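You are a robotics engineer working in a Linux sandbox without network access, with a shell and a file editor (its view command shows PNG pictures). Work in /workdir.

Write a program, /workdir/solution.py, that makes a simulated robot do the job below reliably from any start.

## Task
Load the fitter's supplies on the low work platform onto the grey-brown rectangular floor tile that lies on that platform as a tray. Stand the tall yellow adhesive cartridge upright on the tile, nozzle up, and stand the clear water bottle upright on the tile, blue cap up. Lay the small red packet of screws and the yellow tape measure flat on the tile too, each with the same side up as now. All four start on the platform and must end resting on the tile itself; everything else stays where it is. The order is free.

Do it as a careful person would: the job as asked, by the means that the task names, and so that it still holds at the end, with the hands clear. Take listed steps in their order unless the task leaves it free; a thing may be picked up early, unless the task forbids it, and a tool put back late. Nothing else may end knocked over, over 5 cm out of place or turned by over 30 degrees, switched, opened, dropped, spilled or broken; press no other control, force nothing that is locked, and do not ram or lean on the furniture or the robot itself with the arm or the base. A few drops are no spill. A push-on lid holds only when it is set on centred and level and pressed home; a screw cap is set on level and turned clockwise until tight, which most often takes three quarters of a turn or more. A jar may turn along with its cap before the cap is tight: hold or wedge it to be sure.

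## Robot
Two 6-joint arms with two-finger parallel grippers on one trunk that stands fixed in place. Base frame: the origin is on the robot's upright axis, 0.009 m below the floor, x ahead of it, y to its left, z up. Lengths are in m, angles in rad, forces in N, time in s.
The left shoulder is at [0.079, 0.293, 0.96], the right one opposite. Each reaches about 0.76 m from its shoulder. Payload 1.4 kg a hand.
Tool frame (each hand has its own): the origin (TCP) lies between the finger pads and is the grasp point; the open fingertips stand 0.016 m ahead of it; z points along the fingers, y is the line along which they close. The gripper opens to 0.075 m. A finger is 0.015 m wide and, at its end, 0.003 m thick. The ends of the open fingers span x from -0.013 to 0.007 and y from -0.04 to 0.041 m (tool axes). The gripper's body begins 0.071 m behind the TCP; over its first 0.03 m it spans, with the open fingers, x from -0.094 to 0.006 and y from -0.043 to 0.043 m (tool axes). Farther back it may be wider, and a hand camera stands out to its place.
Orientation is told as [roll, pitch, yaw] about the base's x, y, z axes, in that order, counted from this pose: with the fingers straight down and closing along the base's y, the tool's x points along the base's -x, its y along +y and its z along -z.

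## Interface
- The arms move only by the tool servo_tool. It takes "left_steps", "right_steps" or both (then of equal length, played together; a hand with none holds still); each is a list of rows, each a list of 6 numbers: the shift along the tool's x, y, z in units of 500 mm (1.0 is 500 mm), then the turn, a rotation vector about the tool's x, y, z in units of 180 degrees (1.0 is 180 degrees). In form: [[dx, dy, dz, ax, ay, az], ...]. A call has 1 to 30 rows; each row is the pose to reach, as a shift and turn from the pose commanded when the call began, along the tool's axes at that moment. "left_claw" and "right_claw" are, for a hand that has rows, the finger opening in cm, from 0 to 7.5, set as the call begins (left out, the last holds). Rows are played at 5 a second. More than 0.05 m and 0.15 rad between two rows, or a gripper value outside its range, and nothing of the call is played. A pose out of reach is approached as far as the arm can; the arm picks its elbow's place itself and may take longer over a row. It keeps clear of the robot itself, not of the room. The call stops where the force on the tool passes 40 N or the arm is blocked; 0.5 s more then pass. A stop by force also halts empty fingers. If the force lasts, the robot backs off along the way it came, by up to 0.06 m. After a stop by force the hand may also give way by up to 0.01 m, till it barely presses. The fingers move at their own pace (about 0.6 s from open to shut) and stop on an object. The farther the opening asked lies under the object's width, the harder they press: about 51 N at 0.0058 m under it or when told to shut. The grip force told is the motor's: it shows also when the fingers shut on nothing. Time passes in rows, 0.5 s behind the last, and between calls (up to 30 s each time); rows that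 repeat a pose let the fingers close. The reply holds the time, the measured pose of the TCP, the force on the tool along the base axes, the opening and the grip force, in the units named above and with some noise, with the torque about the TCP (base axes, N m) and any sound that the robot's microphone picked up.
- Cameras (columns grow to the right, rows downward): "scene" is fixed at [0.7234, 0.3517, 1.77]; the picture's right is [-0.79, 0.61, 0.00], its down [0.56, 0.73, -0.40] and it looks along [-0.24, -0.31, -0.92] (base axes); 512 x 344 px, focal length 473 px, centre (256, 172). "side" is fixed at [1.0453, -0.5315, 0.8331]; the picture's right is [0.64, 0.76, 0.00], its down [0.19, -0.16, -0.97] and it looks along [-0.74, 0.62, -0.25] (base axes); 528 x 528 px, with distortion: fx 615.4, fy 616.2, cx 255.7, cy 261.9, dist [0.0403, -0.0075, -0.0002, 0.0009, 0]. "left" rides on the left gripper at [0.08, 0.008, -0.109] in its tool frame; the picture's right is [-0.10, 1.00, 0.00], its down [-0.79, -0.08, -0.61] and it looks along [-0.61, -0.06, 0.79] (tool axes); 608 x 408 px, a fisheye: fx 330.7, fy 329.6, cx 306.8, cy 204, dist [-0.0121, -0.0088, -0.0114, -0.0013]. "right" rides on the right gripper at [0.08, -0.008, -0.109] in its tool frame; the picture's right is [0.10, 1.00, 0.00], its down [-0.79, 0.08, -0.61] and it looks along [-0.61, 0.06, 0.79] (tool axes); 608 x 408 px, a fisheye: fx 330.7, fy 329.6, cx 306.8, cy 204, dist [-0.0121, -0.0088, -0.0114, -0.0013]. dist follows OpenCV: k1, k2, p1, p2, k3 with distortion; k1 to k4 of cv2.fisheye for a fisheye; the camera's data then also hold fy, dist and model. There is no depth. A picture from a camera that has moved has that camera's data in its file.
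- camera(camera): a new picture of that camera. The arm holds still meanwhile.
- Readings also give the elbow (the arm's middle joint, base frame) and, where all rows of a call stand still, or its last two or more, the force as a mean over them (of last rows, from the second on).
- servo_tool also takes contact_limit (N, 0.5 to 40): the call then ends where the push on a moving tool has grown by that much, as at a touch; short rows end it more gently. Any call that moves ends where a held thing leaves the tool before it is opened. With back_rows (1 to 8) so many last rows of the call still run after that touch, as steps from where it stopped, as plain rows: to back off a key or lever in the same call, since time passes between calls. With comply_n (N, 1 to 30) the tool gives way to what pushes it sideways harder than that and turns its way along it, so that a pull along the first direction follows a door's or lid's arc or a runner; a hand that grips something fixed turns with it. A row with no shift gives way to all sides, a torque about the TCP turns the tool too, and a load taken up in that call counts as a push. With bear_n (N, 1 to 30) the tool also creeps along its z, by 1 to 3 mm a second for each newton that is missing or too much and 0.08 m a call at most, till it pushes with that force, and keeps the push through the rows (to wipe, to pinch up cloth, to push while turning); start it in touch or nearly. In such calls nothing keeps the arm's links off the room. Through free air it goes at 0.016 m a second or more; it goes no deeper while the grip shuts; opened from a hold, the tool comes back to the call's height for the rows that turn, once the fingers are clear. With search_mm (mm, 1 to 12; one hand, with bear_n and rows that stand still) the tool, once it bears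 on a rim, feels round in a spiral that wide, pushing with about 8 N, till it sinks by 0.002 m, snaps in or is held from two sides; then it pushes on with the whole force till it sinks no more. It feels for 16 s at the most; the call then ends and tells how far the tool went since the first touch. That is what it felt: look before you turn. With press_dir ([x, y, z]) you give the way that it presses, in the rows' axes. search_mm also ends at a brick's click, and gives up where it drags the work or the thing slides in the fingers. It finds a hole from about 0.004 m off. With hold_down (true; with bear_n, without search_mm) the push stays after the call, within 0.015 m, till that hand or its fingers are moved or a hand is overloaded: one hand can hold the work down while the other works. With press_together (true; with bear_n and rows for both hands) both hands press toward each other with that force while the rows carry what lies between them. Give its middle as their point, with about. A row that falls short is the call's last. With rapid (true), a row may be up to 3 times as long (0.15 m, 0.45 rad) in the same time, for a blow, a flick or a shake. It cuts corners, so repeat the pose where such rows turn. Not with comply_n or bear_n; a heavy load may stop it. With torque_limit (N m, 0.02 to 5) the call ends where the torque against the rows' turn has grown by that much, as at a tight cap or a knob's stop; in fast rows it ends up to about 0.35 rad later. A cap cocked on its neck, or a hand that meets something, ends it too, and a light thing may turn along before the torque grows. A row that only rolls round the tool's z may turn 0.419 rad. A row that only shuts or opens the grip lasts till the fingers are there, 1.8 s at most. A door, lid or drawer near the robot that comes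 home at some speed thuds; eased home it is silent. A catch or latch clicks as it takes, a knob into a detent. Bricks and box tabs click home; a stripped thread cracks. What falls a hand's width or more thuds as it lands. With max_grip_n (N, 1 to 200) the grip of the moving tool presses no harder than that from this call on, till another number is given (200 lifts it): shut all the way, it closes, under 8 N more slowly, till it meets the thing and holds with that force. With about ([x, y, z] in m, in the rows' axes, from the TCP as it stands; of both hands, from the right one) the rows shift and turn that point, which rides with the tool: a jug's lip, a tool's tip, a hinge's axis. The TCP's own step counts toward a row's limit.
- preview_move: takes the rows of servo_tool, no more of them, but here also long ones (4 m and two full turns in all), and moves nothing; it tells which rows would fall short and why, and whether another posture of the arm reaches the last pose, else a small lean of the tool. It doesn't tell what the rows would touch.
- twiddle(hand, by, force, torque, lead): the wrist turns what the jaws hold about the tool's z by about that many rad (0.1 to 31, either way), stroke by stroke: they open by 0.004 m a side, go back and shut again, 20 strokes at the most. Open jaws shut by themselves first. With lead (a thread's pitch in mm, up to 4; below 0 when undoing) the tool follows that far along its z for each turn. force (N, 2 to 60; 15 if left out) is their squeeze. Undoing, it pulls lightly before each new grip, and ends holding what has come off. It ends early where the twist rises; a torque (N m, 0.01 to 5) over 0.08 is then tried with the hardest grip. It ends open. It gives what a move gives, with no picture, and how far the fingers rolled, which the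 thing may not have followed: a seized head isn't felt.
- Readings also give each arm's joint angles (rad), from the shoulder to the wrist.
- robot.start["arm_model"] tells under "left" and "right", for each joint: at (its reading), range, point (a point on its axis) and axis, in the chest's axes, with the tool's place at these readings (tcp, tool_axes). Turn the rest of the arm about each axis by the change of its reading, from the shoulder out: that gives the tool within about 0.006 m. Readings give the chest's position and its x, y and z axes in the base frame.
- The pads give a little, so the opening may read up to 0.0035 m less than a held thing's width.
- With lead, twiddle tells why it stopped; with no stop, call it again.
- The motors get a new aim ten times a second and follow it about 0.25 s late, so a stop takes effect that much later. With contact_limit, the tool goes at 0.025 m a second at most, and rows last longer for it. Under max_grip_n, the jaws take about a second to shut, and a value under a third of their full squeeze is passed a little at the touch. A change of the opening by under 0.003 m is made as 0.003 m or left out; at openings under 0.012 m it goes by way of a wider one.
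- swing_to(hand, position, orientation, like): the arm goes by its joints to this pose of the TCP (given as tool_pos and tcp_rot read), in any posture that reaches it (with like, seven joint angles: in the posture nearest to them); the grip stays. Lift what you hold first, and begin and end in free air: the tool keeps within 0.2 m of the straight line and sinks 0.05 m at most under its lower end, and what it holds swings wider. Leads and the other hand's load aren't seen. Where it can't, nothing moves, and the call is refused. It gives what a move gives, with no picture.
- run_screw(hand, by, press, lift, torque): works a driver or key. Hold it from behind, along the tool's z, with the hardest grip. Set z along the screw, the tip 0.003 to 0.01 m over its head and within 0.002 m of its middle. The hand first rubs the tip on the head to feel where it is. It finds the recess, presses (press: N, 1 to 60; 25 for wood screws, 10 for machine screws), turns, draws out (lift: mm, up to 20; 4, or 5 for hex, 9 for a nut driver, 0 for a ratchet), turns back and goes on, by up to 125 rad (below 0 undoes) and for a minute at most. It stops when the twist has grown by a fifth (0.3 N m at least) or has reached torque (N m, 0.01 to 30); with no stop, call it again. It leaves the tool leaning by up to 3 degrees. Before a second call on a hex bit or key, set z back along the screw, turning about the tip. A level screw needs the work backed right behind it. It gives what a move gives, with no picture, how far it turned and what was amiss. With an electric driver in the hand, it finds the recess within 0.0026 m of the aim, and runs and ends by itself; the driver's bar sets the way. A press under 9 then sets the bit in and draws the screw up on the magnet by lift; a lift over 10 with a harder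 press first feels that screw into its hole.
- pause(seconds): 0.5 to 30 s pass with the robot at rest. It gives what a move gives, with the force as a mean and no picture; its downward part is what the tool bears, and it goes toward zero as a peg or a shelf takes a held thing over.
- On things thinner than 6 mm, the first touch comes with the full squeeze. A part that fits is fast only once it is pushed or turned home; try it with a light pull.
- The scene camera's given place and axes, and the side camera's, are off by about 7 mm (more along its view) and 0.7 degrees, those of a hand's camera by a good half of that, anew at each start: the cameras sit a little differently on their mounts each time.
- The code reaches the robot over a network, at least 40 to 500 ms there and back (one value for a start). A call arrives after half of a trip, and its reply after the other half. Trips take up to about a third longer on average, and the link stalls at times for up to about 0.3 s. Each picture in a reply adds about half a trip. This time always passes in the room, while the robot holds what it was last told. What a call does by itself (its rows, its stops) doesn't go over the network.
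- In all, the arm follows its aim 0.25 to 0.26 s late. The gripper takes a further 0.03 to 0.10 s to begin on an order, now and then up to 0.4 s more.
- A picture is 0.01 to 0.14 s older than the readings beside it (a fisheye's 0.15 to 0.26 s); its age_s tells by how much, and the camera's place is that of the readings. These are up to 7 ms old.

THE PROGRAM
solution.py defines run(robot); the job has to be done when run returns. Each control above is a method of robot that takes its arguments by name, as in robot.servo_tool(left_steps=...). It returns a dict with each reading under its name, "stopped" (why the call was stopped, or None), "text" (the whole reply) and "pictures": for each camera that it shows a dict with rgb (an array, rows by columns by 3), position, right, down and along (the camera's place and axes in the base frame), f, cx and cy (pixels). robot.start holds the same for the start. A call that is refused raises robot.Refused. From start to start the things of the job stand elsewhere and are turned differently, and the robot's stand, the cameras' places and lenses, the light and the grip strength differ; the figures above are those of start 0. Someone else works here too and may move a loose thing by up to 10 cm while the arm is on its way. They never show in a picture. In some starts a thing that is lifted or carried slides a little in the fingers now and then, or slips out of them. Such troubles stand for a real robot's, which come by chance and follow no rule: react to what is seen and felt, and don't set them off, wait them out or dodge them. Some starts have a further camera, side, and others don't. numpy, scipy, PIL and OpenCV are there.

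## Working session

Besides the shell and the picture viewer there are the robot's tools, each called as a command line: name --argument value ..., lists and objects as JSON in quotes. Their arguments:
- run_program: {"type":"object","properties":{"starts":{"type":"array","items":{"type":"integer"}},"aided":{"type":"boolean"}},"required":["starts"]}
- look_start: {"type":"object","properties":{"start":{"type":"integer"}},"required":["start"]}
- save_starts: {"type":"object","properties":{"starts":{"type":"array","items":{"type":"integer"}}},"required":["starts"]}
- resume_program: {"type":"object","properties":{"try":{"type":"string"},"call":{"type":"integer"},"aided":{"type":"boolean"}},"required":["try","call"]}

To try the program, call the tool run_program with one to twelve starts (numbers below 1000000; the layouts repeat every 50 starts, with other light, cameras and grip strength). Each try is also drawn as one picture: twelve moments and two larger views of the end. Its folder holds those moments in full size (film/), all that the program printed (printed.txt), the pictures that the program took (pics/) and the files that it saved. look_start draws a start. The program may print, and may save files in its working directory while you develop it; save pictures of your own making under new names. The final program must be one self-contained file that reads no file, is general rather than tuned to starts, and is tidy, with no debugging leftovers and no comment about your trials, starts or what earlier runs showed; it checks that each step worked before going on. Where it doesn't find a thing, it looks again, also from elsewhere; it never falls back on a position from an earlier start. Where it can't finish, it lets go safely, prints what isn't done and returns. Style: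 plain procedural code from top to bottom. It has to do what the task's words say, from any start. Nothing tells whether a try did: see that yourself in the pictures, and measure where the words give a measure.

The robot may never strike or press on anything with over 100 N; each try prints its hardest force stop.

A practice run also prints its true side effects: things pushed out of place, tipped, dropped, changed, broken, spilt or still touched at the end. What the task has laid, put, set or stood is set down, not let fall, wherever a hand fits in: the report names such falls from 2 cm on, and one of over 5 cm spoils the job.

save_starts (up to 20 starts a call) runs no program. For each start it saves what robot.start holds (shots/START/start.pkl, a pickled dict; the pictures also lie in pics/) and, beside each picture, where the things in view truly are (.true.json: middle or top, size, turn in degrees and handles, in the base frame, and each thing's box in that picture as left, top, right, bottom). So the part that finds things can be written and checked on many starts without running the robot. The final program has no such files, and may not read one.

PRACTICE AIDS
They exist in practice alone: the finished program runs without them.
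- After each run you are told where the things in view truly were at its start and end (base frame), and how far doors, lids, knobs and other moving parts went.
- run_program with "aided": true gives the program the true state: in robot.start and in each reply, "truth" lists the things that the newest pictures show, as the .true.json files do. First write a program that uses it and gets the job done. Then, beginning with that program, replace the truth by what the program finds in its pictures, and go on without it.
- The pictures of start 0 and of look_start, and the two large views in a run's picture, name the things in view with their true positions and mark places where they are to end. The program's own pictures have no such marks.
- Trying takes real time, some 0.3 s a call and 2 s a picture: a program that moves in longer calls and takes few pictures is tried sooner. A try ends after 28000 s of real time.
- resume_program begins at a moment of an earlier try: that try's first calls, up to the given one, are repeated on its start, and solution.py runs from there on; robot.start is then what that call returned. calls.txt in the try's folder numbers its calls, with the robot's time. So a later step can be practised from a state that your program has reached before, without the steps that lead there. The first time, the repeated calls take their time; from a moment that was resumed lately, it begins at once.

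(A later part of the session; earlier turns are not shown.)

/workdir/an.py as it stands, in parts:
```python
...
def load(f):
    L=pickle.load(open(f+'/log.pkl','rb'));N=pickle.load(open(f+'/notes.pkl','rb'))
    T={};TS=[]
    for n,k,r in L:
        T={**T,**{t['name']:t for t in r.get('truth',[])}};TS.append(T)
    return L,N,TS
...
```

```bash
cd /workdir && cat src/c_find.py src/g_task.py
```

```text
# ---------------------------------------------------------------- finding things

def level_cells(height):
    """A grid over the part of the room in which the platform is sought."""
    return grid(np.arange(*WORK_X, CELL), np.arange(*WORK_Y, CELL), [height])[:, :, 0]


def patch(box, inner=-1.0, outer=0.0):
    """A pattern of weights that averages what lies between two distances outside a box (x, y, length, width)."""
    offsets = grid(spaced(0.70, CELL), spaced(0.70, CELL), [0.0])[:, :, 0]
    edge = outside(upright([*box[:2], 0]), box[2:], offsets)
    zone = np.float32((edge > inner) & (edge < outer))
    return zone / zone.sum()


def find_pattern(cells, layers, allowed, degrees=180):
    """The pose on a grid at which patterns, each laid over its map, collect the highest score; and that score."""
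    best, best_score = None, -np.inf
    for yaw in range(-90, degrees - 90, 2):
        score = np.where(allowed, 0.0, -9.0)
        for image, pattern in layers:
            turning = cv2.getRotationMatrix2D((len(pattern) // 2,) * 2, yaw, 1)
            score = score + cv2.filter2D(np.float32(image), -1, cv2.warpAffine(pattern, turning, pattern.shape),
                                         borderType=cv2.BORDER_CONSTANT)
        if score.max() > best_score:
            best, best_score = upright(cells.reshape(-1, 3)[score.argmax()], np.radians(yaw)), score.max()
    return best, best_score


def standing_spread(name):
    """How far a fit may move a standing thing, as a change for nudge."""
    return [0.02, 0.02, 0.004, 1e-5, 1e-5, 1e-5 if name in TALL else 0.5]


def marks(name):
    """Points on a standing thing, each set with the colour that it has to show."""
    if name == "tape":
        return [("yellow", circle(0.027, 0.034, 10)), ("disc", circle(0.013, 0.036, 6))]
    if name == "packet":
        return [("red", np.vstack([circle(0.018, 0.026, 10), circle(0.008, 0.026, 4)]))]
    if name == "bottle":
        return [("blue", circle(0.009, 0.214, 6))]
    return [("yellow", np.vstack([circle(0.018, height, 5) for height in (0.02, 0.06, 0.10, 0.14, 0.17)]))]


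def presence(views, name, places, others):
    """How well, from 0 to 1, the pictures show a thing's colours at one or many places."""
    score = 1.0
    for colour, points in marks(name):
        points = places[..., None, :] + points
        agreed, seen = 0.0, 0.0
        for view in views:
            pixels = project(view, points)
            in_sight = sample(view["open"], pixels) * ~hidden(view["pose"][:3, 3], points, others)
            agreed = agreed + np.mean(in_sight * sample(view["colours"][colour][0], pixels), -1)
            seen = seen + np.mean(in_sight, -1)
        score = score * agreed / (seen + 0.15)
    return score


def candidates(views, name, places, others):
    """The few free places of a grid where the pictures show the thing's colours best."""
    score = ndimage.gaussian_filter(presence(views, name, places, others), 0.7)
    peaks = (score == ndimage.maximum_filter(score, 9)) & (score > 0.2)
    for other in set(others) & set(THINGS):
        peaks &= np.linalg.norm(places - others[other][:3, 3], axis=-1) > 0.4 * (SIZE[name][1] + SIZE[other][1])
    return places[peaks][np.argsort(-score[peaks])[:3]]


def card_beside_label(views, pose):
    """How much brighter it is at the ends of the packet's label than at its sides."""
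    strips = grid([-0.033, -0.030, 0.030, 0.033], np.linspace(-0.018, 0.018, 7), [0.026]).reshape(2, -1, 3)
    total = 0.0
    for view in views:
        ends, sides = (project(view, apply(pose, points)) for points in (strips, strips[..., [1, 0, 2]]))
        if min(sample(view["open"], pixels).mean() for pixels in (ends, sides)) > 0.7:
            ends, sides = (np.median(sample(view["light"], pixels), 1).min() for pixels in (ends, sides))
            total += np.log(ends / sides)
    return total


def find_thing(views, name, height, others, near=None, radius=0.14):
    """A standing thing's pose, sought over the whole platform or around near; None if it isn't seen."""
    others = {other: place for other, place in others.items() if other != name}
    ranges = (WORK_X, WORK_Y) if near is None else [(at - radius, at + radius) for at in near[:2, 3]]
    places = grid(*(np.arange(*limits, 0.004) for limits in ranges), [height])[:, :, 0]
    spread = standing_spread(name)
    best_match, best = 0.55, None
    for place in candidates(views, name, places, others):
        for yaw in [0.0] if name in TALL else np.radians([0, 30, 60]):
            pose, match, shown = fit(views, name, upright(place, yaw), spread, 0.010, others)
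            if match > best_match and shown > 0.4 and abs(pose[2, 3] - height) < 0.025:
                best_match, best = match, pose
        if best_match > 0.8:
            break
    if best is not None and name == "packet" and card_beside_label(views, best) < 0:
        best = fit(views, name, nudge(best, [0, 0, 0, 0, 0, np.pi / 2]), spread, 0.003, others)[0]
    return best


# ---------------------------------------------------------------- surveying

def within_reach(hand, pose):
    """The pose, drawn toward the arm's base as far as it must be."""
    inward = -0.01 * turn([0, 0, bearing(hand, pose[:3, 3])])[:, 0]
    for _ in range(30):
        if posture(hand, pose)["spare"] > 0.018:
            break
        pose = shifted(pose, inward)
    return pose


def viewpoints(world, hand, variant):
    """Two poses from which a hand's camera overlooks the work; each variant gives other ones."""
    x, y = world["poses"]["tile"][:2, 3]
    side, shift = SIDE[hand], (0.0, 0.07, -0.07)[variant % 3]
    stations = ((0.17, 0.08 + 0.10 * side, 0.36, -10 * side, 5), (0.13, 0.06 + 0.08 * side, 0.32, -55 * side, 0))
    return [within_reach(hand, tool_pose([x - back, y + left + shift, deck_height(world) + up], *np.radians(angles)))
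            for back, left, up, *angles in stations]


def first_survey(robot, world, variant):
    """Calibrate the cameras and the arms, and find the platform and the things. Tells whether it worked."""
    for hand in HANDS:
        park(robot, world, hand)
    world["poses"].clear()
    scene = take_view(robot, world, "scene")
    tile = find_tile(world, scene)
    if tile is None:
        return False
    set_state(world, "height", tile[2, 3], 0.02 ** 2)
    set_pose(world, "tile", tile)
    views = [scene]
    for hand in HANDS:
        calibrate_mount(world, hand, take_view(robot, world, hand))
        for pose in viewpoints(world, hand, variant):
            travel(robot, world, hand, pose)
            views.append(take_view(robot, world, hand))
    if not calibrate(world, views):
        return False
    world["deck"] = find_deck(world)
    return True


def survey(robot, world, stations):
    """Look from these stations (hand and pose) and with the scene camera, and seek the things that are lost."""
    views = []
    for hand, pose in stations:
        travel(robot, world, hand, pose)
        views.append(look(robot, world, hand))
    for hand in HANDS:
        park(robot, world, hand)
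    views.append(look(robot, world, "scene"))
    for name in THINGS:
        if name not in world["poses"] or not any(name in view["shows"] for view in views):
            world["poses"].pop(name, None)
            pose = find_thing(views, name, deck_height(world) + 0.004, world["poses"])
            if pose is not None:
                set_pose(world, name, pose)
    world["views"] = world["views"][-10:] + views


def full_survey(robot, world, variant):
    survey(robot, world, [(hand, pose) for hand in HANDS for pose in viewpoints(world, hand, variant)])


# ---------------------------------------------------------------- one transfer

def disturbed(world, before):
    """Whether a thing has left the pose that it had before."""
    for name, pose in before.items():
        if name not in world["poses"]:
            return True
        shift, twist = displacement(name, pose, world["poses"][name])
        if max(np.linalg.norm(shift[:2]), 0.05 * abs(twist)) > 0.012:
            return True
    return False


def withdraw(robot, world, hand, name, grasp):
    """Leave a grasp, or the way to it, upward to travel height; in short strides while the fingers are beside the thing."""
    way = way_in(world, name, grasp)
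    for pose in between(grasp, way[2], (0.1, 0.25, 0.4, 0.6, 0.8)):
        if pose[2, 3] > true_tool(world, hand)[2, 3]:
            step_to(robot, world, hand, pose, GENTLE)
    for pose in way[2::-1]:
        if pose[2, 3] > true_tool(world, hand)[2, 3] + 0.005:
            go(robot, world, hand, pose, 0.006, CAREFUL)


def reach(robot, world, plan):
    """Close in on a thing, looking at each halt, till the open fingers are around it. Tells whether they are."""
    name, hand, before = plan["name"], plan["hand"], dict(world["poses"])
    grasp = before[name] @ plan["hold"]
    if not travel(robot, world, hand, way_in(world, name, grasp)[0]):
        return False
    look(robot, world, "scene")
    for halt, tolerance in ((1, 0.005), (2, 0.002)):
        if disturbed(world, before) or not go(robot, world, hand, way_in(world, name, grasp)[halt], tolerance, CAREFUL):
            return False
        shows = look(robot, world, hand)["shows"]
        if name in shows:
            grasp = upright([*shows[name][:2, 3], world["poses"][name][2, 3]], yaw_of(shows[name])) @ plan["hold"]
    if name not in shows or disturbed(world, before):
        return False
    if GRASP[name]["opening"] < FULL_OPENING:
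        set_grip(robot, world, hand, GRASP[name]["opening"])
    return go(robot, world, hand, way_in(world, name, grasp)[2], 0.002, GENTLE) and descend(robot, world, hand, grasp) < 0.005


def take(robot, world, plan):
    """Shut the fingers on a thing and take up its weight. Tells whether they hold it as planned."""
    name, hand = plan["name"], plan["hand"]
    if abs(set_grip(robot, world, hand, 0.0, GRASP[name]["squeeze"]) - GRASP[name]["width"]) > 0.006:
        return False
    # The closing fingers have centred the thing between them.
    offset = (np.linalg.inv(world["poses"][name]) @ true_tool(world, hand))[:3, 3] - plan["hold"][:3, 3]
    closing = plan["hold"][:3, 1]
    plan["hold"] = shifted(plan["hold"], offset - closing * (closing @ offset))
    plan.update(first_hold=plan["hold"], first_view=take_view(robot, world, hand))
    return step_to(robot, world, hand, shifted(true_tool(world, hand), [0, 0, 0.003]), GENTLE, WEIGHT[name])


def held_pose(world, plan):
    return true_tool(world, plan["hand"]) @ np.linalg.inv(plan["hold"])


def carry(robot, world, plan, place, lifts):
    """Lift a held thing, take it over a place and lower it. Tells whether it came down all the way."""
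    hand, before = plan["hand"], dict(world["poses"])
    # The soft arm creeps outward a little as it sets a thing down.
    place = shifted(place, arc(-0.003, 0.0, [bearing(hand, place[:3, 3])])[0])
    path = carry_path(world, {**plan, "target": place}, true_tool(world, hand), lifts)
    if path is None:
        return False
    for pose, tolerance in zip([tool @ np.linalg.inv(plan["hold"]) for tool in path], (0.004, 0.008, 0.008, 0.003)):
        if not bring(robot, world, plan, pose, tolerance):
            return False
    track(world, take_view(robot, world, "scene"), "tile")
    if disturbed(world, before) or not check_hold(robot, world, plan):
        return False
    descend(robot, world, hand, shifted(place @ plan["hold"], [0, 0, -0.002]))
    return check_hold(robot, world, plan) and held_pose(world, plan)[2, 3] - place[2, 3] < 0.015


def second_place(world, target, tile):
    """A target, a little farther from its nearest neighbour. If it lay on the tile, then at this pose, it stays on it."""
    if outside(tile, SIZE["tile"], target[:3, 3]) < 0:
        target = world["poses"]["tile"] @ np.linalg.inv(tile) @ target
    away = min(((target - pose)[:3, 3] * [1, 1, 0] for name, pose in world["poses"].items() if name != "tile"),
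               key=np.linalg.norm, default=np.ones(3))
    return shifted(target, 0.008 * away / np.linalg.norm(away)) if np.linalg.norm(away) < 0.10 else target


def let_go(robot, world, hand, opening):
    """Lower what the fingers hold till it bears, and open them."""
    if grips(world, hand):
        descend(robot, world, hand, shifted(true_tool(world, hand), [0, 0, -0.28]))
    release(robot, world, hand, opening)


def release(robot, world, hand, opening):
    """Hand a thing's weight over to what it stands on, and open the fingers."""
    if world["load"][hand]:
        step_to(robot, world, hand, true_tool(world, hand), GENTLE, 0.0)
    set_grip(robot, world, hand, opening)


def deliver(robot, world, plan):
    """Set a held thing down at its target; failing that beside it, back where it was, or at last right below."""
    name, hand, tile = plan["name"], plan["hand"], world["poses"]["tile"]
    origin = world["poses"].pop(name)
    down = carry(robot, world, plan, plan["target"], LIFTS)
    for place, lifts in ((second_place(world, plan["target"], tile), LIFTS[1:]), (origin, LIFTS)):
        down = down or (check_hold(robot, world, plan) and carry(robot, world, plan, place, lifts))
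    if down:
        release(robot, world, hand, GRASP[name]["opening"])
        pose = held_pose(world, plan)
        set_pose(world, name, upright(pose[:3, 3]) if name in TALL else pose)
        if tile_margins(world, name, pose)[1] < 0:
            world["rests"][name].append(pose)
    elif set_grip(robot, world, hand, 0.0, GRASP[name]["squeeze"]) > 0.006:
        let_go(robot, world, hand, GRASP[name]["opening"])
    else:  # it has slipped out: the fingers stay shut till they are clear of it
        step_to(robot, world, hand, shifted(true_tool(world, hand), [0, 0, 0.03]), GENTLE, 0.0)


def transfer(robot, world, plan):
    """Take a thing and set it down as planned. The hand ends open and at travel height."""
    name, hand = plan["name"], plan["hand"]
    grasp = world["poses"][name] @ plan["hold"]
    world["tried"].append(grasp)
    if reach(robot, world, plan):
        if take(robot, world, plan):
            deliver(robot, world, plan)
        else:
            release(robot, world, hand, GRASP[name]["opening"])
        grasp = true_tool(world, hand)
    withdraw(robot, world, hand, name, grasp)
    if world["reading"][f"{hand}_grip_width"] < FULL_OPENING - 0.002:
        set_grip(robot, world, hand, FULL_OPENING)


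# ---------------------------------------------------------------- the job

def unfinished(world):
    """The things that aren't known to stand within the tile's edges."""
    return [name for name in THINGS if name not in world["poses"]
            or tile_margins(world, name, world["poses"][name])[0] < (-0.005 if name == "tape" else -0.002)]


def load_tile(robot, world):
    if not any(first_survey(robot, world, variant) for variant in range(3)):
        return
    setbacks, attempts = 0, dict.fromkeys(THINGS, 0)
    while unfinished(world) and setbacks < 4 and sum(attempts.values()) < 24:
        waiting = sorted(unfinished(world), key=lambda name: attempts[name] // 4)
        lost = any(name not in world["poses"] for name in waiting)
        plan = None if lost and setbacks < 2 else plan_next(world, waiting)
        if plan is None:
            setbacks += 1
            full_survey(robot, world, setbacks)
        else:
            setbacks = 0
            attempts[plan["name"]] += 1
            transfer(robot, world, plan)
            survey(robot, world, [(plan["hand"], viewpoints(world, plan["hand"], 0)[0])])


def run(robot):
    world = new_world(robot.start)
    try:
        load_tile(robot, world)
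    except robot.Refused as refusal:
        print(f"The robot refused a call: {refusal}")
        for hand in HANDS:
            let_go(robot, world, hand, FULL_OPENING)
    for hand in HANDS:
        park(robot, world, hand)
    waiting = unfinished(world)
    print(f"Not on the tile: {', '.join(waiting)}." if waiting else "All four things are on the tile.")
```

```bash
cd /workdir && cat src/e_plan.py src/f_move.py
```

```text
# ---------------------------------------------------------------- planning

# For each thing: the TCP's height on it, its width there, the opening to take it with and the squeeze in N;
# the hand's headings, tilts (both in degrees) and shifts ahead to choose from, the favourite first; and
# the halts on the way in, as (back, up) from the grasp.
GRASP = {
    "tape": {"height": 0.024, "width": 0.069, "opening": 0.075, "squeeze": 40,
             "headings": (0, 90, 180, 270), "tilts": (20, 10, 0, 26, 32, 37, 42), "shifts": (-0.007,),
             "halts": ((0.02, 0.11), (0.0, 0.040))},
    "packet": {"height": 0.0215, "width": 0.050, "opening": 0.064, "squeeze": 25,
               "headings": (0, 180), "tilts": (20, 10, 0, 26, 32, 37, 42),
               "shifts": (-0.007, 0.0, -0.014, 0.007, -0.021, 0.014, -0.028),
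               "halts": ((0.02, 0.11), (0.0, 0.040))},
    "cartridge": {"height": 0.175, "width": 0.047, "opening": 0.075, "squeeze": 40,
                  "headings": range(-60, 61, 15), "tilts": (40, 30, 20, 50, 60), "shifts": (-0.002,),
                  "halts": ((0.05, 0.095), (0.035, 0.035))},
    "bottle": {"height": 0.218, "width": 0.030, "opening": 0.065, "squeeze": 45,
               "headings": range(-60, 61, 15), "tilts": (35, 25, 15, 45, 55), "shifts": (-0.002,),
               "halts": ((0.03, 0.065), (0.01, 0.030))},
}
TRAVEL_HEIGHT = 0.31  # of the TCP over the deck: the hand passes over everything
ROBOT_BEAM = grid([0.17], np.arange(-0.42, 0.42, 0.01), np.arange(0.80, 0.90, 0.01)).reshape(-1, 3)
LIFTS = (0.028, 0.046, 0.06, 0.08, 0.10, 0.26)  # heights over the deck at which a thing may be carried
LEAST_SPARE = 0.008  # of an arm's reach


@functools.cache
def surface(name):
    """Points on a thing's surface, in its own frame."""
    length, width, height = SIZE[name]
    levels = np.linspace(0, height, round(height / 0.009) + 1)
    if name in TALL:
        return np.vstack([circle(np.interp(level, *PROFILE[name]), level, 20) for level in levels])
    if name == "tape":
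        return np.vstack([rounded_block(length, height), corners(0.074, 0.074, 0.010, 0.026)])
    return grid(spaced(length, 0.008), spaced(width, 0.008), levels).reshape(-1, 3)


def obstacles(world, without):
    things = [apply(pose, surface(name)) for name, pose in world["poses"].items() if name not in (without, "tile")]
    return cKDTree(np.vstack([ROBOT_BEAM, world["clutter"], *things]))


def hand_balls(opening):
    """The gripper and its camera as balls in the tool frame: x, y, z and radius."""
    balls = []
    for z, front, thickness in [(0.014, -0.007, 0.003), (0.005, -0.015, 0.004), (-0.005, -0.023, 0.006),
                                (-0.015, -0.030, 0.008), (-0.027, -0.040, 0.013), (-0.040, -0.058, 0.018),
                                (-0.052, -0.088, 0.023), (-0.066, -0.088, 0.023)]:
        for share, side in itertools.product((0.0, 0.33, 0.67, 1.0), (-1, 1)):
            out = opening / 2 + thickness * (1 - 0.5 * share ** 2) - 0.002
            balls.append([0.005 + share * (front - 0.005), side * out, z, 0.002])
    balls += [[x, y, -0.082, 0.02] for x in (-0.078, -0.044, -0.01) for y in (-0.027, 0.0, 0.027)]
    balls += [[-0.044, 0.0, z, 0.033] for z in (-0.115, -0.145, -0.175)]
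    balls += [[x, 0.0, -0.122, 0.012] for x in (0.0, 0.02, 0.04, 0.06)]
    return np.array(balls + [[0.088, y, -0.119, 0.018] for y in (-0.008, 0.008)])


def clearance(hand, tools, opening, tree):
    """For each tool pose, the gap between the arm and the obstacles, up to 4 cm."""
    tools = np.asarray(tools)
    arm, balls = posture(hand, tools), hand_balls(opening)
    elbow, knuckle, wrist = arm["points"][2:5]
    links = [wrist + 0.06 * arm["axes"][4]] + [knuckle + share * (elbow - knuckle) for share in (0, 0.2, 0.4)]
    middles = np.concatenate([balls[:, :3] @ tools[:, :3, :3].transpose(0, 2, 1) + tools[:, None, :3, 3],
                              np.stack(links, 1)], 1)
    gaps = tree.query(middles, distance_upper_bound=0.085)[0] - np.r_[balls[:, 3], [0.045] * len(links)]
    return np.minimum(gaps.min(1), 0.04)


def way_in(world, name, grasp):
    """The poses from travel height down to a grasp, ending with it."""
    yaw = yaw_of(grasp)
    halts = [shifted(grasp, turn([0, 0, yaw]) @ [-back, 0, up]) for back, up in GRASP[name]["halts"]]
    x, y = halts[0][:2, 3]
    return [frame([max(x, 0.36), y, deck_height(world) + TRAVEL_HEIGHT], grasp[:3, :3]), *halts, grasp]


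def rate_way(world, hand, name, grasp, tree):
    """A score for going to a grasp or leaving it; minus infinity where that is not safe."""
    if spare_reach(world, hand, grasp) < LEAST_SPARE:
        return -np.inf
    way = way_in(world, name, grasp)
    high = between(way[0], way[1], (0, 0.25, 0.5, 0.75, 1))
    tools = high + between(way[-2], grasp, (0, 0.5, 1))
    gaps, spare = clearance(hand, tools, GRASP[name]["opening"], tree), spare_reach(world, hand, tools).min()
    gap = min(gaps[:len(high)].min() - 0.008, gaps.min())
    if gap < 0.002 or spare < LEAST_SPARE:
        return -np.inf
    return -3 * np.exp(-gap / 0.008) - 3 * np.exp(-spare / 0.010)


def grasps(world, name, tree, leans=(0,)):
    """All safe ways to take a thing where it is. In each, hold is the tool's pose in the thing's frame."""
    pose, spec = world["poses"][name], GRASP[name]
    options = []
    for hand in HANDS:
        ahead = bearing(hand, pose[:3, 3]) - yaw_of(pose)
        yaws = np.radians(spec["headings"]) + (ahead if name in TALL else 0.0)
        for yaw, tilt, shift, lean in itertools.product(yaws, spec["tilts"], spec["shifts"], np.radians(leans)):
            position = turn([0, 0, yaw]) @ [shift, 0, spec["height"] + 0.02 * abs(lean)]
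            hold = tool_pose(position, yaw, np.radians(tilt), lean)
            score = (rate_way(world, hand, name, pose @ hold, tree) - abs(tilt - spec["tilts"][0]) / 50
                     - ((shift - spec["shifts"][0]) / 0.015) ** 2 - 6 * abs(lean) - 0.5 * (1 - np.cos(yaw - ahead)))
            if score > -np.inf:
                for tried in world["tried"]:
                    score -= np.exp(-np.linalg.norm(difference(tried, pose @ hold) * [100, 100, 100, 2, 2, 2]))
                options.append({"name": name, "hand": hand, "hold": hold, "score": score})
    if not options and name not in TALL and leans == (0,):
        return grasps(world, name, tree, (-5, 5, -10, 10, -15, 15) if name == "packet" else (-5, 5))
    return sorted(options, key=lambda option: -option["score"])


def stretched_hold(name):
    """The hold on a thing with which an arm reaches about farthest."""
    return tool_pose([-0.005, 0, GRASP[name]["height"]], 0.0, np.radians(max(GRASP[name]["tilts"]) - 4))


def many_upright(positions, yaws):
    poses = np.tile(np.eye(4), (len(yaws), 1, 1))
    poses[:, :3, :3], poses[:, :3, 3] = Rotation.from_rotvec(np.outer(yaws, [0, 0, 1])).as_matrix(), positions
    return poses


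def arrange(world, order, hands):
    """Places on the tile for the things still to be loaded, in this order and by these hands, and the least margin.

    An evolutionary search keeps wide the gaps between the things, to the tile's edges and to the limit of
    reach, and leaves each thing and the hand that brings it a free lane to its place.
    """
    tile, count = world["poses"]["tile"], 600
    hand_discs = (np.array([[x, y, 0.0] for x in (0.005, -0.03, -0.06) for y in (-0.032, 0.032)]
                           + [[x, 0.0, 0.0] for x in (0.005, -0.10, -0.14)]), 0.028)
    lanes = arc(1.0, 0.0, yaw_of(tile) + np.radians([120, 140, 160, 180]))

    def placed(poses, discs):
        return discs[0] @ poses[:, :3, :3].transpose(0, 2, 1) + poses[:, None, :3, 3], discs[1]

    def gap(first, second):
        apart = first[0][:, :, None, :2] - second[0][:, None, :, :2]
        return np.sqrt(np.sum(apart ** 2, -1).min((1, 2))) - first[1] - second[1]

    def lane_gaps(positions, discs):
        apart = (discs[0] - positions[:, None]) * [1, 1, 0]
        beside = np.sum(apart ** 2, -1, keepdims=True) - np.maximum(apart @ lanes.T, 0) ** 2
        return np.sqrt(abs(beside.min(1))) - discs[1]

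    def rate(layouts):
        there = {name: placed(pose[None], footprint(name)) for name, pose in world["poses"].items()
                 if name in THINGS and name not in order}
        margins, poses, awkward = [], {}, 0.0
        for name, (u, v, yaw) in zip(order, layouts.transpose(1, 2, 0)):
            positions = apply(tile, np.c_[u, v, np.full(len(u), SIZE["tile"][2])])
            poses[name] = many_upright(positions, yaw)
            discs = placed(poses[name], footprint(name))
            margins.append(-outside(tile, SIZE["tile"], discs[0]).max(1) - discs[1] - (0.004 if name in TALL else -0.002))
            spares = []
            for hand in hands[name]:
                facing = many_upright(positions, bearing(hand, positions.T)) if name in TALL else poses[name]
                spares.append(spare_reach(world, hand, facing @ stretched_hold(name)))
            margins.append(1.5 * (np.max(spares, 0) - LEAST_SPARE))
            lane = np.ones((len(u), len(lanes)))
            for other in there:
                margins.append(gap(discs, there[other]) - 0.002 - 0.014 * (name in TALL and other in TALL))
                if other in TALL and name not in TALL:
                    margins.append(gap(placed(poses[name], hand_discs), there[other]) - 0.002)
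                lane = np.minimum(lane, lane_gaps(positions, there[other]) - (0.055 if other in TALL else SIZE[name][1] / 2))
            awkward += 0.4 * ramp(lane.max(1), 0.015, -0.01) + 0.3 * ramp(abs(yaw), 0.7, 1.7)
            there[name] = discs
        return np.exp(-np.array(margins) / 0.004).sum(0) + awkward, np.min(margins, 0), poses

    random = np.random.default_rng(0)
    extent = np.array([0.045, 0.10, 0.8])
    finalists = []
    for _ in range(3 * len(order)):
        layouts = random.uniform(-1, 1, (count, len(order), 3)) * extent
        for step in np.geomspace(0.4, 0.01, 22):
            elite = layouts[np.argsort(rate(layouts)[0])[:count // 20]]
            noise = random.normal(0, step, layouts.shape) * (random.random((count, len(order), 1)) < 0.6)
            layouts = np.tile(elite, (20, 1, 1)) + noise * extent
            layouts[:len(elite)] = elite
        finalists.append(layouts[0])
    cost, margin, poses = rate(np.array(finalists))
    return {name: poses[name][cost.argmin()] for name in order}, margin[cost.argmin()]


def best_transfer(world, options, places, tree, lifts=LIFTS[:-1]):
    """The best pair of a grasp and one of the places, which come with a score each; None if there is none."""
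    plans = []
    for option, (place, bonus) in itertools.product(options, places):
        name, hand, hold = option["name"], option["hand"], option["hold"]
        heading = bearing(hand, place[:3, 3]) if name in TALL else yaw_of(place)
        for twist in np.radians((0, -15, 15, -30, 30, -50, 50) if name in TALL else (0, -6, 6)):
            score = option["score"] + bonus - abs(twist) * (0.3 if name in TALL else 6.0)
            if not plans or score > plans[0]["score"] - 0.1:
                target = upright(place[:3, 3], heading + twist - yaw_of(hold))
                score += rate_way(world, hand, name, target @ hold, tree)
                if score > -np.inf:
                    plans = sorted([*plans, {**option, "score": score, "target": target}], key=lambda p: -p["score"])
    return next((plan for plan in plans[:3]
                 if carry_path(world, plan, world["poses"][plan["name"]] @ plan["hold"], lifts)), None)


def resting_places(world, name, goal, tree):
    """Places on the deck, not yet used for it, from which a thing can be taken on to a goal; with their scores."""
    hand = max(HANDS, key=lambda arm: spare_reach(world, arm, goal @ stretched_hold(name)))
    spots = apply(world["deck"], grid(*(spaced(side - 0.125, 0.02) for side in SIZE["deck"][:2]), [0.0]).reshape(-1, 3))
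    free = (outside(world["poses"]["tile"], SIZE["tile"], spots) > 0.058) & (tree.query(spots + [0, 0, 0.02])[0] > 0.065)
    for used in world["rests"][name]:
        free &= np.linalg.norm(spots - used[:3, 3], axis=1) > 0.07
    places = []
    for spot in spots[free]:
        place = upright(spot, bearing(hand, spot))
        way = 3 * np.linalg.norm(spot - world["poses"][name][:3, 3]) + 2 * np.linalg.norm(spot - goal[:3, 3])
        places.append((place, rate_way(world, hand, name, place @ stretched_hold(name), tree) - way))
    return sorted((entry for entry in places if entry[1] > -np.inf), key=lambda entry: -entry[1])[:25]


def plan_next(world, waiting):
    """The next transfer: onto the tile if any thing can go there, else to a place where it is easier to take."""
    world.update(clutter=clutter(world), lost_reach={hand: lost_reach(world, hand) for hand in HANDS})
    trees = {name: obstacles(world, name) for name in waiting if name in world["poses"]}
    hands = dict.fromkeys(waiting, HANDS)
    for name in trees:
        hands[name] = sorted({option["hand"] for option in grasps(world, name, cKDTree(ROBOT_BEAM))}) or HANDS
    detours = []
    for name, tree in trees.items():
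        options = grasps(world, name, tree)
        if not options:
            continue
        order = [name] + [other for other in waiting if other != name]
        places, margin = arrange(world, order, {**hands, name: sorted({option["hand"] for option in options})})
        plan = best_transfer(world, options, [(places[name], 0.0)], tree) if margin > 0.004 else None
        if plan is not None:
            return plan
        detours.append((name, options, order))
    for name, options, order in detours:
        place = arrange(world, order, dict.fromkeys(order, HANDS))[0][name]
        rests = resting_places(world, name, place, trees[name]) if len(world["rests"][name]) < 3 else []
        plan = (best_transfer(world, options, [(place, 0.0)], trees[name])
                or best_transfer(world, options, rests, trees[name])
                or best_transfer(world, options, [(place, 0.0)], trees[name], LIFTS))
        if plan is not None:
            return plan
    return None


def carried(plan, tools, points):
    """Where points of a held thing are, for each of these tool poses."""
    poses = np.asarray(tools) @ np.linalg.inv(plan["hold"])
    return points @ poses[:, :3, :3].transpose(0, 2, 1) + poses[:, None, :3, 3]


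def carrying_gaps(plan, tools, tree):
    """For each tool pose, the gap between the obstacles and the arm with what it holds, up to 2 cm."""
    nearest = tree.query(carried(plan, tools, surface(plan["name"])[::3]), distance_upper_bound=0.02)[0]
    return np.minimum(clearance(plan["hand"], tools, GRASP[plan["name"]]["width"], tree), nearest.min(1, initial=0.02))


def leg_cost(world, plan, leg, ends, tree):
    """The cost of carrying a thing between two tool poses, as part of a way with these two ends.

    It grows with the length, with nearness to obstacles or the deck's brink, and with the time over the tile's edge.
    """
    length = np.linalg.norm(difference(*leg) * [1, 1, 1, 0.05, 0.05, 0.05])
    if length < 1e-6:
        return 0.0
    tools = between(*leg, np.linspace(0, 1, int(length / 0.015) + 2))
    feet, end_feet = (carried(plan, poses, np.zeros((1, 3)))[:, 0] for poses in (tools, ends))
    brink, end_brink = (outside(world["deck"], SIZE["deck"], points).max() for points in (feet, end_feet))
    if spare_reach(world, plan["hand"], tools).min() < LEAST_SPARE / 2 or brink > max(end_brink + 0.001, -0.02):
        return np.inf
    gaps, end_gaps = (carrying_gaps(plan, poses, tree) for poses in (tools, ends))
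    if gaps.min() < min(0.005, end_gaps.min() - 0.001):
        return np.inf
    # Away from its ends the hand strays more from the way, so the gap has to be wider there.
    wanted = np.min(end_gaps + 0.15 * np.linalg.norm(feet[:, None] - end_feet, axis=-1), 1, initial=0.02)
    off_tile = outside(world["poses"]["tile"], SIZE["tile"], feet)
    over_edge = ramp(off_tile, -0.03, 0.0) * ramp(off_tile - SIZE[plan["name"]][0] / 2, 0.015, -0.005)
    return (0.001 + 0.04 * length + 0.1 * length ** 2 + 3 * np.max(wanted - gaps, initial=0)
            + 0.25 * (length * over_edge.mean() + 0.1 * over_edge[-1]) + 0.5 * max(brink + 0.055, 0))


def carry_path(world, plan, start, lifts):
    """The cheapest level way, with up to two halts, for a held thing from the tool pose start to over its target."""
    tree = obstacles(world, plan["name"])
    # The thing is lifted off a little away from whatever is close beside it.
    asides = [start] + [shifted(start, shift) for shift in circle(0.008, 0.0, 8)]
    start = asides[carrying_gaps(plan, [shifted(tool, [0, 0, 0.01]) for tool in asides], tree).argmax()]
    offsets = np.vstack([np.zeros(3), *(circle(radius, 0.0, 16) for radius in (0.04, 0.08, 0.12, 0.16, 0.19, 0.22))])
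    best, best_cost = None, np.inf
    for lift in lifts:
        height_cost = lift + 2 * max(lift - 0.046, 0)
        if height_cost > best_cost:
            break
        level = deck_height(world) + lift + plan["hold"][2, 3]
        ends = first, last = [shifted(pose, [0, 0, level - pose[2, 3]]) for pose in (start, plan["target"] @ plan["hold"])]
        leaving = [leg_cost(world, plan, (first, shifted(first, offset)), ends, tree) for offset in offsets]
        arriving = [leg_cost(world, plan, (shifted(last, offset), last), ends, tree) for offset in offsets]
        outer = height_cost + np.add.outer(leaving, arriving)
        least = outer + 0.04 * np.linalg.norm((first - last)[:3, 3] + offsets[:, None] - offsets, axis=-1)
        for i, j in zip(*np.unravel_index(np.argsort(least, None)[:800], least.shape)):
            if least[i, j] < best_cost:
                halts = shifted(first, offsets[i]), shifted(last, offsets[j])
                cost = outer[i, j] + leg_cost(world, plan, halts, ends, tree)
                if cost < best_cost:
                    best, best_cost = [first, *halts, last], cost
    return best


# ---------------------------------------------------------------- moving

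BRISK, CAREFUL, GENTLE = 0.024, 0.016, 0.009  # mean length of a row; 3 rad count as a metre
JOINT_STIFFNESS = np.array([80.0, 80.0, 80.0, 10.0, 10.0, 10.0])  # N m per rad
JOINT_DRAG = np.radians([0.18, 0.45, 0.35, 0.2, 0.2, 0.15])  # how far friction keeps a joint behind its aim


def play(robot, world, hand, rows, **options):
    """Play rows with one hand. Tells whether they ran to their end."""
    before = world["reading"][f"{hand}_joint angles"][0]
    world["reading"] = robot.servo_tool(**{f"{hand}_steps": np.asarray(rows).tolist()}, **options)
    turned = SIDE[hand] * (before - world["reading"][f"{hand}_joint angles"][0])
    world["backlash"][hand] = np.clip(world["backlash"][hand] + turned / BACKLASH, -1, 1)
    if world["reading"]["stopped"]:  # the command has fallen back to the measured pose
        world["drag"][hand], world["load"][hand] = np.zeros(6), 0.0
    return not world["reading"]["stopped"]


def set_grip(robot, world, hand, opening, squeeze=200):
    """Move the fingers of a hand that stands still. Gives the opening that they come to."""
    play(robot, world, hand, np.zeros((7, 6)), max_grip_n=squeeze, **{f"{hand}_claw": round(100 * opening, 2)})
    return world["reading"][f"{hand}_grip_width"]


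def aim_for(hand, tool, drag, load):
    """The command that keeps the soft joints at a tool pose, against their friction and a load in N."""
    joints = jacobian(hand, tool)
    lead = drag + load * joints[2] / JOINT_STIFFNESS
    return nudge(tool, jacobian(hand, nudge(tool, joints @ lead / 2)) @ lead)


def step_to(robot, world, hand, pose, pace, load=None, rubbing=True):
    """One straight, eased move toward a true pose, taking up a new load on the way. Tells whether it ran through."""
    now, goal = read_tool(world["reading"], hand), pose
    for _ in range(3):
        goal = nudge(pose, -tool_error(world, hand, goal))
    drag, old_load = world["drag"][hand], world["load"][hand]
    added = 0.0 if load is None else load - old_load
    shift, twist = np.linalg.norm(difference(now, goal).reshape(2, 3), axis=1)
    length = max(shift, twist / 3, 0.008 * abs(added), 1e-6)
    shares = np.linspace(0, 1, min(int(length / pace), 28) + 2)[1:]
    shares = np.r_[shares ** 2 * (3 - 2 * shares), 1.0] * min(1.0, 29 * BRISK / length)
    rows, last, origin = [], now, aim_for(hand, now, drag, old_load)
    for share, tool in zip(shares, between(now, goal, shares)):
        turned = np.linalg.lstsq(jacobian(hand, tool), difference(last, tool), rcond=None)[0]
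        drag, last = np.clip(drag + turned * rubbing, -JOINT_DRAG, JOINT_DRAG), tool
        change = difference(origin, aim_for(hand, tool, drag, old_load + share * added))
        rows.append((change.reshape(2, 3) @ origin[:3, :3] / [[0.5], [np.pi]]).ravel())
    world["drag"][hand], world["load"][hand] = drag, old_load + added
    return play(robot, world, hand, rows)


def miss(world, hand, pose):
    """How far a hand is from a pose, counting a turn by what it does at the fingers."""
    return np.linalg.norm(difference(true_tool(world, hand), pose) * [1, 1, 0.5, 0.05, 0.05, 0.05])


def ease_off(robot, world, hand, strain):
    """Take back what a blocked hand was told to go but didn't, so that it no longer presses."""
    step_to(robot, world, hand, nudge(true_tool(world, hand), -0.8 * strain), GENTLE, rubbing=False)


def grips(world, hand):
    """Whether the fingers are shut on something."""
    return world["reading"][f"{hand}_grasp_force"] > 5 and world["reading"][f"{hand}_grip_width"] > 0.006


def check_hold(robot, world, plan):
    """Look how far a held thing has slid in the fingers and correct the plan's hold. False if it has left them."""
    name, hand = plan["name"], plan["hand"]
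    if not grips(world, hand) or abs(world["reading"][f"{hand}_grip_width"] - GRASP[name]["width"]) > 0.009:
        return False
    drop = slide(plan["first_view"], take_view(robot, world, hand), name, plan["first_hold"])
    if drop is not None:
        plan["hold"] = shifted(plan["first_hold"], [0, 0, drop])
    return True


def go(robot, world, hand, pose, tolerance=0.015, pace=BRISK):
    """Bring an empty hand to a true pose, making up for the joints' friction. False if something holds it back."""
    strain, stalls = np.zeros(6), 0
    for _ in range(7):
        before = miss(world, hand, pose)
        if before < tolerance:
            return True
        if not step_to(robot, world, hand, pose, pace):
            return False
        if miss(world, hand, pose) > max(0.8 * before, 0.010):
            strain, stalls = strain + difference(true_tool(world, hand), pose), stalls + 1
        else:
            strain, stalls = np.zeros(6), 0
        if stalls > 1 or (stalls and np.linalg.norm(world["reading"][f"{hand}_force"]) > 25):
            ease_off(robot, world, hand, strain)
            return False
    return miss(world, hand, pose) < tolerance + 0.004


def bring(robot, world, plan, pose, tolerance):
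    """Bring a held thing to a pose, checking the hold after every move. If it catches on something, back off.

    Tells whether it got there.
    """
    hand, strain = plan["hand"], np.zeros(6)
    for _ in range(7):
        start, aim = true_tool(world, hand), pose @ plan["hold"]
        if miss(world, hand, aim) < tolerance:
            return True
        if not (step_to(robot, world, hand, aim, GENTLE) and check_hold(robot, world, plan)):
            return False
        shortfall = difference(true_tool(world, hand), aim)
        held_back = miss(world, hand, aim) > 0.010 and shortfall[:3] @ (aim - start)[:3, 3] > 0
        strain = strain + shortfall if held_back else np.zeros(6)
        if np.linalg.norm(strain[:3] * [1, 1, 0.5]) > 0.025:
            ease_off(robot, world, hand, strain)
            step_to(robot, world, hand, between(true_tool(world, hand), start, [0.5])[0], GENTLE)
            return False
    return miss(world, hand, pose @ plan["hold"]) < tolerance + 0.004


def descend(robot, world, hand, pose):
    """Go down to a pose in ever shorter strides. If the hand meets something, it stays there without pressing.

    Gives the distance that is left.
    """
    start = true_tool(world, hand)[:3, 3]
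    length = np.linalg.norm(pose[:3, 3] - start)
    direction = (pose[:3, 3] - start) / length
    left, strain = length, np.zeros(6)
    while left > 0.0015 and strain[:3] @ direction < np.clip(2 * left, 0.007, 0.018):
        aim = shifted(pose, -max(left - np.clip(left / 3, 0.006, 0.015), 0) * direction)
        if not step_to(robot, world, hand, aim, GENTLE):
            return left
        tool = true_tool(world, hand)
        before, left = left, (pose[:3, 3] - tool[:3, 3]) @ direction
        shortfall = difference(tool, aim)
        strain = np.zeros(6) if shortfall[:3] @ direction < 0.6 * (before - left) else strain + shortfall
    if strain[:3] @ direction > 0.003:
        ease_off(robot, world, hand, strain)
    return left


def gate(hand):
    """The pose by which a hand passes between its parking place and the work."""
    return tool_pose([0.37, 0.30 * SIDE[hand], 0.85], 0.0, 0.1)


def travel(robot, world, hand, pose):
    """Bring a hand that is parked or at travel height to a pose at that height, with the other one parked."""
    park(robot, world, next(other for other in HANDS if other != hand))
    if true_tool(world, hand)[1, 3] * SIDE[hand] > 0.40:
        go(robot, world, hand, gate(hand), 0.03)
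    return go(robot, world, hand, pose)


def park(robot, world, hand):
    """Raise an empty hand and take it aside, out of the scene camera's view of the platform."""
    tool = true_tool(world, hand)
    if tool[1, 3] * SIDE[hand] < 0.48:
        go(robot, world, hand, shifted(tool, [0, 0, max(deck_height(world) + TRAVEL_HEIGHT - tool[2, 3], 0)]))
        go(robot, world, hand, gate(hand), 0.03)
        go(robot, world, hand, tool_pose([0.28, 0.52 * SIDE[hand], 0.86], np.pi / 4 * SIDE[hand], 0.0), 0.03)
```

```bash
cd /workdir && cat an.py ed.py devtail.py n.sh; python - <<'E'
import pickle,numpy as np
S=pickle.load(open('starts.pkl','rb'))
for n,s in S:
    o='%-14s'%n
    for c in('scene','right','left'):
        rgb=s['pictures'][c]['rgb'].reshape(-1,3).astype(float)+1;ok=(rgb.min(1)>55)&(rgb.max(1)<240);g=rgb[(rgb.max(1)<1.4*rgb.min(1))&ok]
        o+=' | %.2f %s %s'%(len(g)/ok.sum(),np.median(g/g[:,1:2],0)[::2].round(2),np.median(rgb[ok]/rgb[ok][:,1:2],0)[::2].round(2))
    print(o)
E
```

```text
from dev import *
def load(f):
    L=pickle.load(open(f+'/log.pkl','rb'));N=pickle.load(open(f+'/notes.pkl','rb'))
    T={};TS=[]
    for n,k,r in L:
        T={**T,**{t['name']:t for t in r.get('truth',[])}};TS.append(T)
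    return L,N,TS
def err(poses,TP):
    s=''
    for n in ('tile',)+THINGS:
        if n not in TP or n not in poses: s+=' %s(-)'%n[:2];continue
        d=difference(TP[n],poses[n]);per=np.pi/2 if n=='tape' else np.pi
        s+=' %s(%.0f %.0f %.0f%s)'%(n[:2],*(d[:3]*1000),'' if n in TALL else ' %.0f°'%np.degrees((d[5]+per/2)%per-per/2))
    return s
def calls(L,TS,a,b,name=None):
    for i in range(a,b+1):
        n,k,r=L[i]
        if n=='camera': print(i,'camera',k['camera']);continue
        h='left' if 'left_steps' in k else 'right';P=read_pose(r,h)
        rows=k.get(h+'_steps',[[0]*6])
        t=[v for kk,v in TS[i].items() if NAMES.get(kk)==name] if name else []
        print(i,h[0],len(rows),'cmd',(P[:3,:3]@rows[-1][:3]*500).round(1),'pos',(P[:3,3]*1000).round(1),'F',r[h+'_force'],'w %.1f'%(r[h+'_grip_width']*1000),r['stopped'] or '',*[(x['centre'],x.get('tilt')) for x in t])
if __name__=='__main__':
    f=glob.glob('runs/'+sys.argv[1])[-1];L,N,TS=load(f)
    if len(sys.argv)>2: calls(L,TS,int(sys.argv[2]),int(sys.argv[3]),*sys.argv[4:])
    else:
        for i,n,text,poses,state in N:
            if n in('look','first_survey'): print(i,text.split()[2][:5],err(poses,true_poses(TS[i].values())),' '.join(x[:2] for x in text.split('view(')[-1].split('] ')) if n=='look' else '')
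import glob
def _find(a):
    fs=[f for f in sorted(glob.glob('/workdir/src/*.py')) if a in open(f).read()]
    assert len(fs)==1 and open(fs[0]).read().count(a)==1,(a,fs)
    return fs[0]
def sub(a,b):
    f=_find(a);s=open(f).read();open(f,'w').write(s.replace(a,b))
def func(name,new):
    import re
    f=_find('def '+name+'(');s=open(f).read();i=s.index('def '+name+'(')
    m=re.search(r'\n\n\n(?=\S)',s[i:]);j=i+m.end() if m else len(s)
    open(f,'w').write(s[:i]+(new.strip('\n')+'\n\n\n' if new else '')+s[j:])


# ---- development logging (not part of the final program)
import pickle as _pickle, time as _time, traceback as _tb
_LOG, _NOTES = [], []


class _Proxy:
    def __init__(self, robot):
        self._robot, self.Refused = robot, robot.Refused
        self.start = {k: v for k, v in robot.start.items() if k != "truth"}
        _LOG.append(("start", {}, robot.start))

    def __getattr__(self, name):
        def call(**kwargs):
            reply = getattr(self._robot, name)(**kwargs)
            _LOG.append((name, kwargs, reply))
            return {k: v for k, v in reply.items() if k != "truth"}
        return call


def _brief(x):
    if isinstance(x, np.ndarray) and x.shape == (4, 4):
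        return "[%.0f %.0f %.0f y%.0f t%.0f]" % (*(1000 * x[:3, 3]), np.degrees(yaw_of(x)), np.degrees(np.arccos(min(abs(x[2, 2]), 1))))
    if isinstance(x, dict):
        if "colours" in x:
            return "view(" + " ".join(k[:2] + _brief(v) for k, v in x.get("shows", {}).items()) + ")"
        if "reading" in x:
            return ""
        return "{" + " ".join(f"{k}:{_brief(v)}" for k, v in x.items()) + "}"
    if isinstance(x, (list, tuple)):
        return "(" + " ".join(_brief(v) for v in x[:6]) + ")"
    if isinstance(x, (float, np.floating)):
        return "%.4f" % x
    if isinstance(x, (str, bool, np.bool_, int)) or x is None:
        return str(x)
    return ""


def _wrap(name):
    inner = globals()[name]

    def outer(*args, **kwargs):
        first, t = len(_LOG), _time.process_time()
        result = inner(*args, **kwargs)
        world = next((a for a in args if isinstance(a, dict) and "reading" in a), None)
        shown = [a["name"] if isinstance(a, dict) and "hold" in a else a for a in args]
        text = f"{first}-{len(_LOG) - 1} {name} {' '.join(filter(None, map(_brief, shown)))} -> {_brief(result)} ({_time.process_time() - t:.0f}s)"
        _NOTES.append((len(_LOG) - 1, name, text, dict(world["poses"]) if world else None, world["state"].copy() if world else None))
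        return result
    globals()[name] = outer


for _name in WRAPPED:
    if _name in globals():
        _wrap(_name)
_run = run
_SNAPS, _take_view = {}, take_view


def take_view(robot, world, camera):
    _SNAPS[len(_LOG)] = _pickle.loads(_pickle.dumps({k: v for k, v in world.items() if k not in ("views", "reading", "clutter")}))
    return _take_view(robot, world, camera)


def run(robot):
    try:
        _run(_Proxy(robot))
    except Exception:
        print(_tb.format_exc()[-900:])
    _pickle.dump(_LOG, open("log.pkl", "wb"))
    _pickle.dump(_SNAPS, open("snaps.pkl", "wb"))
    _pickle.dump(_NOTES, open("notes.pkl", "wb"))
    open("notes.txt", "w").write("\n".join(n[2] for n in _NOTES) + "\n")
#!/bin/bash
# short notes of a run
grep -E "${2:-plan_next| reach | carry |set_grip.* 0.0000}" runs/$1/notes.txt | sed -e 's/name://; s/hand://; s/ (0s)//' | cut -c1-170
007_start57    | 0.92 [1.09 0.92] [1.09 0.92] | 0.88 [1.05 0.9 ] [1.06 0.89] | 0.87 [1.11 0.92] [1.11 0.92]
007_start58    | 0.84 [1.09 0.92] [1.1  0.91] | 0.87 [1.06 0.91] [1.08 0.9 ] | 0.90 [1.07 0.92] [1.07 0.92]
007_start59    | 0.93 [1.07 0.93] [1.07 0.93] | 0.65 [1.12 0.87] [1.16 0.86] | 0.83 [1.1  0.91] [1.11 0.9 ]
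008_start51    | 0.75 [1.1  0.93] [1.11 0.92] | 0.84 [1.11 0.93] [1.12 0.91] | 0.85 [1.11 0.93] [1.11 0.92]
008_start59    | 0.93 [1.07 0.93] [1.07 0.93] | 0.65 [1.12 0.87] [1.16 0.86] | 0.83 [1.1  0.91] [1.11 0.9 ]
009_start50    | 0.98 [1.08 0.95] [1.08 0.95] | 0.95 [1.03 0.93] [1.04 0.93] | 0.93 [1.07 0.94] [1.07 0.94]
009_start53    | 0.85 [1.12 0.92] [1.12 0.92] | 0.70 [1.09 0.88] [1.13 0.87] | 0.88 [1.08 0.93] [1.08 0.92]
009_start54    | 0.95 [1.05 0.96] [1.06 0.96] | 0.93 [1.09 0.94] [1.1  0.93] | 0.97 [1.04 0.97] [1.04 0.97]
009_start55    | 0.73 [1.09 0.93] [1.11 0.9 ] | 0.79 [1.1  0.91] [1.12 0.89] | 0.90 [1.1  0.93] [1.11 0.93]
009_start56    | 0.02 [1.17 0.86] [1.28 0.78] | 0.62 [1.1  0.87] [1.14 0.84] | 0.83 [1.08 0.88] [1.08 0.87]
009_start60    | 0.98 [1. 1.] [1.01 1.  ] | 0.99 [1.07 0.95] [1.07 0.95] | 0.95 [1.08 0.98] [1.08 0.97]
009_start62    | 0.75 [1.11 0.92] [1.13 0.9 ] | 0.90 [1.08 0.91] [1.08 0.91] | 0.93 [1.07 0.95] [1.08 0.94]
009_start63    | 0.53 [1.13 0.91] [1.19 0.86] | 0.78 [1.09 0.9 ] [1.1  0.87] | 0.87 [1.11 0.9 ] [1.12 0.89]
009_start67    | 0.69 [1.13 0.9 ] [1.15 0.89] | 0.83 [1.12 0.89] [1.13 0.88] | 0.91 [1.1  0.89] [1.1  0.89]
shots/0        | 0.79 [1.06 0.91] [1.07 0.89] | 0.78 [1.07 0.88] [1.09 0.87] | 0.87 [1.07 0.91] [1.07 0.9 ]
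shots/1        | 0.72 [1.09 0.92] [1.13 0.89] | 0.74 [1.12 0.91] [1.13 0.89] | 0.74 [1.14 0.92] [1.16 0.91]
shots/10       | 0.97 [1.09 0.95] [1.09 0.95] | 1.00 [0.97 0.99] [0.97 0.99] | 0.91 [1.07 0.96] [1.08 0.95]
shots/11       | 0.92 [1.05 0.93] [1.05 0.93] | 0.94 [1.06 0.9 ] [1.06 0.9 ] | 0.90 [1.06 0.93] [1.07 0.92]
shots/12       | 0.73 [1.15 0.87] [1.16 0.87] | 0.62 [1.12 0.85] [1.15 0.83] | 0.78 [1.14 0.88] [1.15 0.87]
shots/13       | 0.87 [1.09 0.92] [1.1  0.92] | 0.83 [1.07 0.91] [1.09 0.9 ] | 0.85 [1.07 0.92] [1.07 0.91]
shots/14       | 0.94 [1.04 0.94] [1.04 0.94] | 1.00 [0.96 0.99] [0.96 0.99] | 0.93 [1.08 0.95] [1.09 0.94]
shots/15       | 0.77 [1.16 0.89] [1.17 0.89] | 0.88 [1.09 0.91] [1.1 0.9] | 0.90 [1.05 0.95] [1.06 0.94]
shots/16       | 0.84 [1.09 0.92] [1.11 0.91] | 0.81 [1.12 0.9 ] [1.13 0.89] | 0.89 [1.08 0.94] [1.08 0.93]
shots/17       | 0.56 [1.14 0.89] [1.17 0.86] | 0.84 [1.12 0.9 ] [1.13 0.88] | 0.86 [1.16 0.89] [1.16 0.89]
shots/18       | 0.88 [1.07 0.95] [1.08 0.95] | 0.83 [1.08 0.91] [1.1 0.9] | 0.83 [1.1  0.93] [1.11 0.92]
shots/19       | 0.52 [1.08 0.84] [1.12 0.81] | 0.69 [1.12 0.87] [1.14 0.83] | 0.81 [1.13 0.87] [1.14 0.87]
shots/2        | 0.83 [1.1  0.91] [1.1 0.9] | 0.86 [1.08 0.88] [1.09 0.87] | 0.86 [1.09 0.89] [1.1  0.88]
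shots/3        | 0.93 [1.06 0.97] [1.06 0.96] | 0.81 [1.08 0.91] [1.1 0.9] | 0.91 [1.05 0.95] [1.05 0.94]
shots/4        | 0.92 [1.11 0.92] [1.11 0.91] | 0.99 [1.04 0.97] [1.04 0.97] | 0.83 [1.1  0.92] [1.1  0.91]
shots/5        | 0.65 [1.15 0.91] [1.18 0.9 ] | 0.87 [1.09 0.91] [1.1 0.9] | 0.90 [1.08 0.92] [1.09 0.92]
shots/6        | 0.80 [1.11 0.91] [1.12 0.91] | 0.40 [1.13 0.87] [1.22 0.83] | 0.64 [1.13 0.9 ] [1.16 0.88]
shots/7        | 0.77 [1.09 0.89] [1.1  0.88] | 0.83 [1.09 0.88] [1.1  0.87] | 0.84 [1.12 0.88] [1.13 0.88]
shots/8        | 0.48 [1.13 0.87] [1.18 0.84] | 0.57 [1.1  0.88] [1.14 0.85] | 0.77 [1.09 0.89] [1.1  0.87]
shots/9        | 0.84 [1.11 0.93] [1.12 0.93] | 0.73 [1.09 0.89] [1.13 0.88] | 0.68 [1.11 0.91] [1.13 0.88]
```

```bash
cd /workdir && python - <<'E'
import pickle,numpy as np,cv2
S=dict(pickle.load(open('starts.pkl','rb')))
ks=['009_start56','009_start60','009_start63','shots/19','shots/8','shots/6']
ims=[S[k]['pictures']['scene']['rgb'] for k in ks]
im=np.vstack([np.hstack(ims[:3]),np.hstack(ims[3:])])
cv2.imwrite('v/p.png',im[...,::-1])
E
```

```text
(no output)
```

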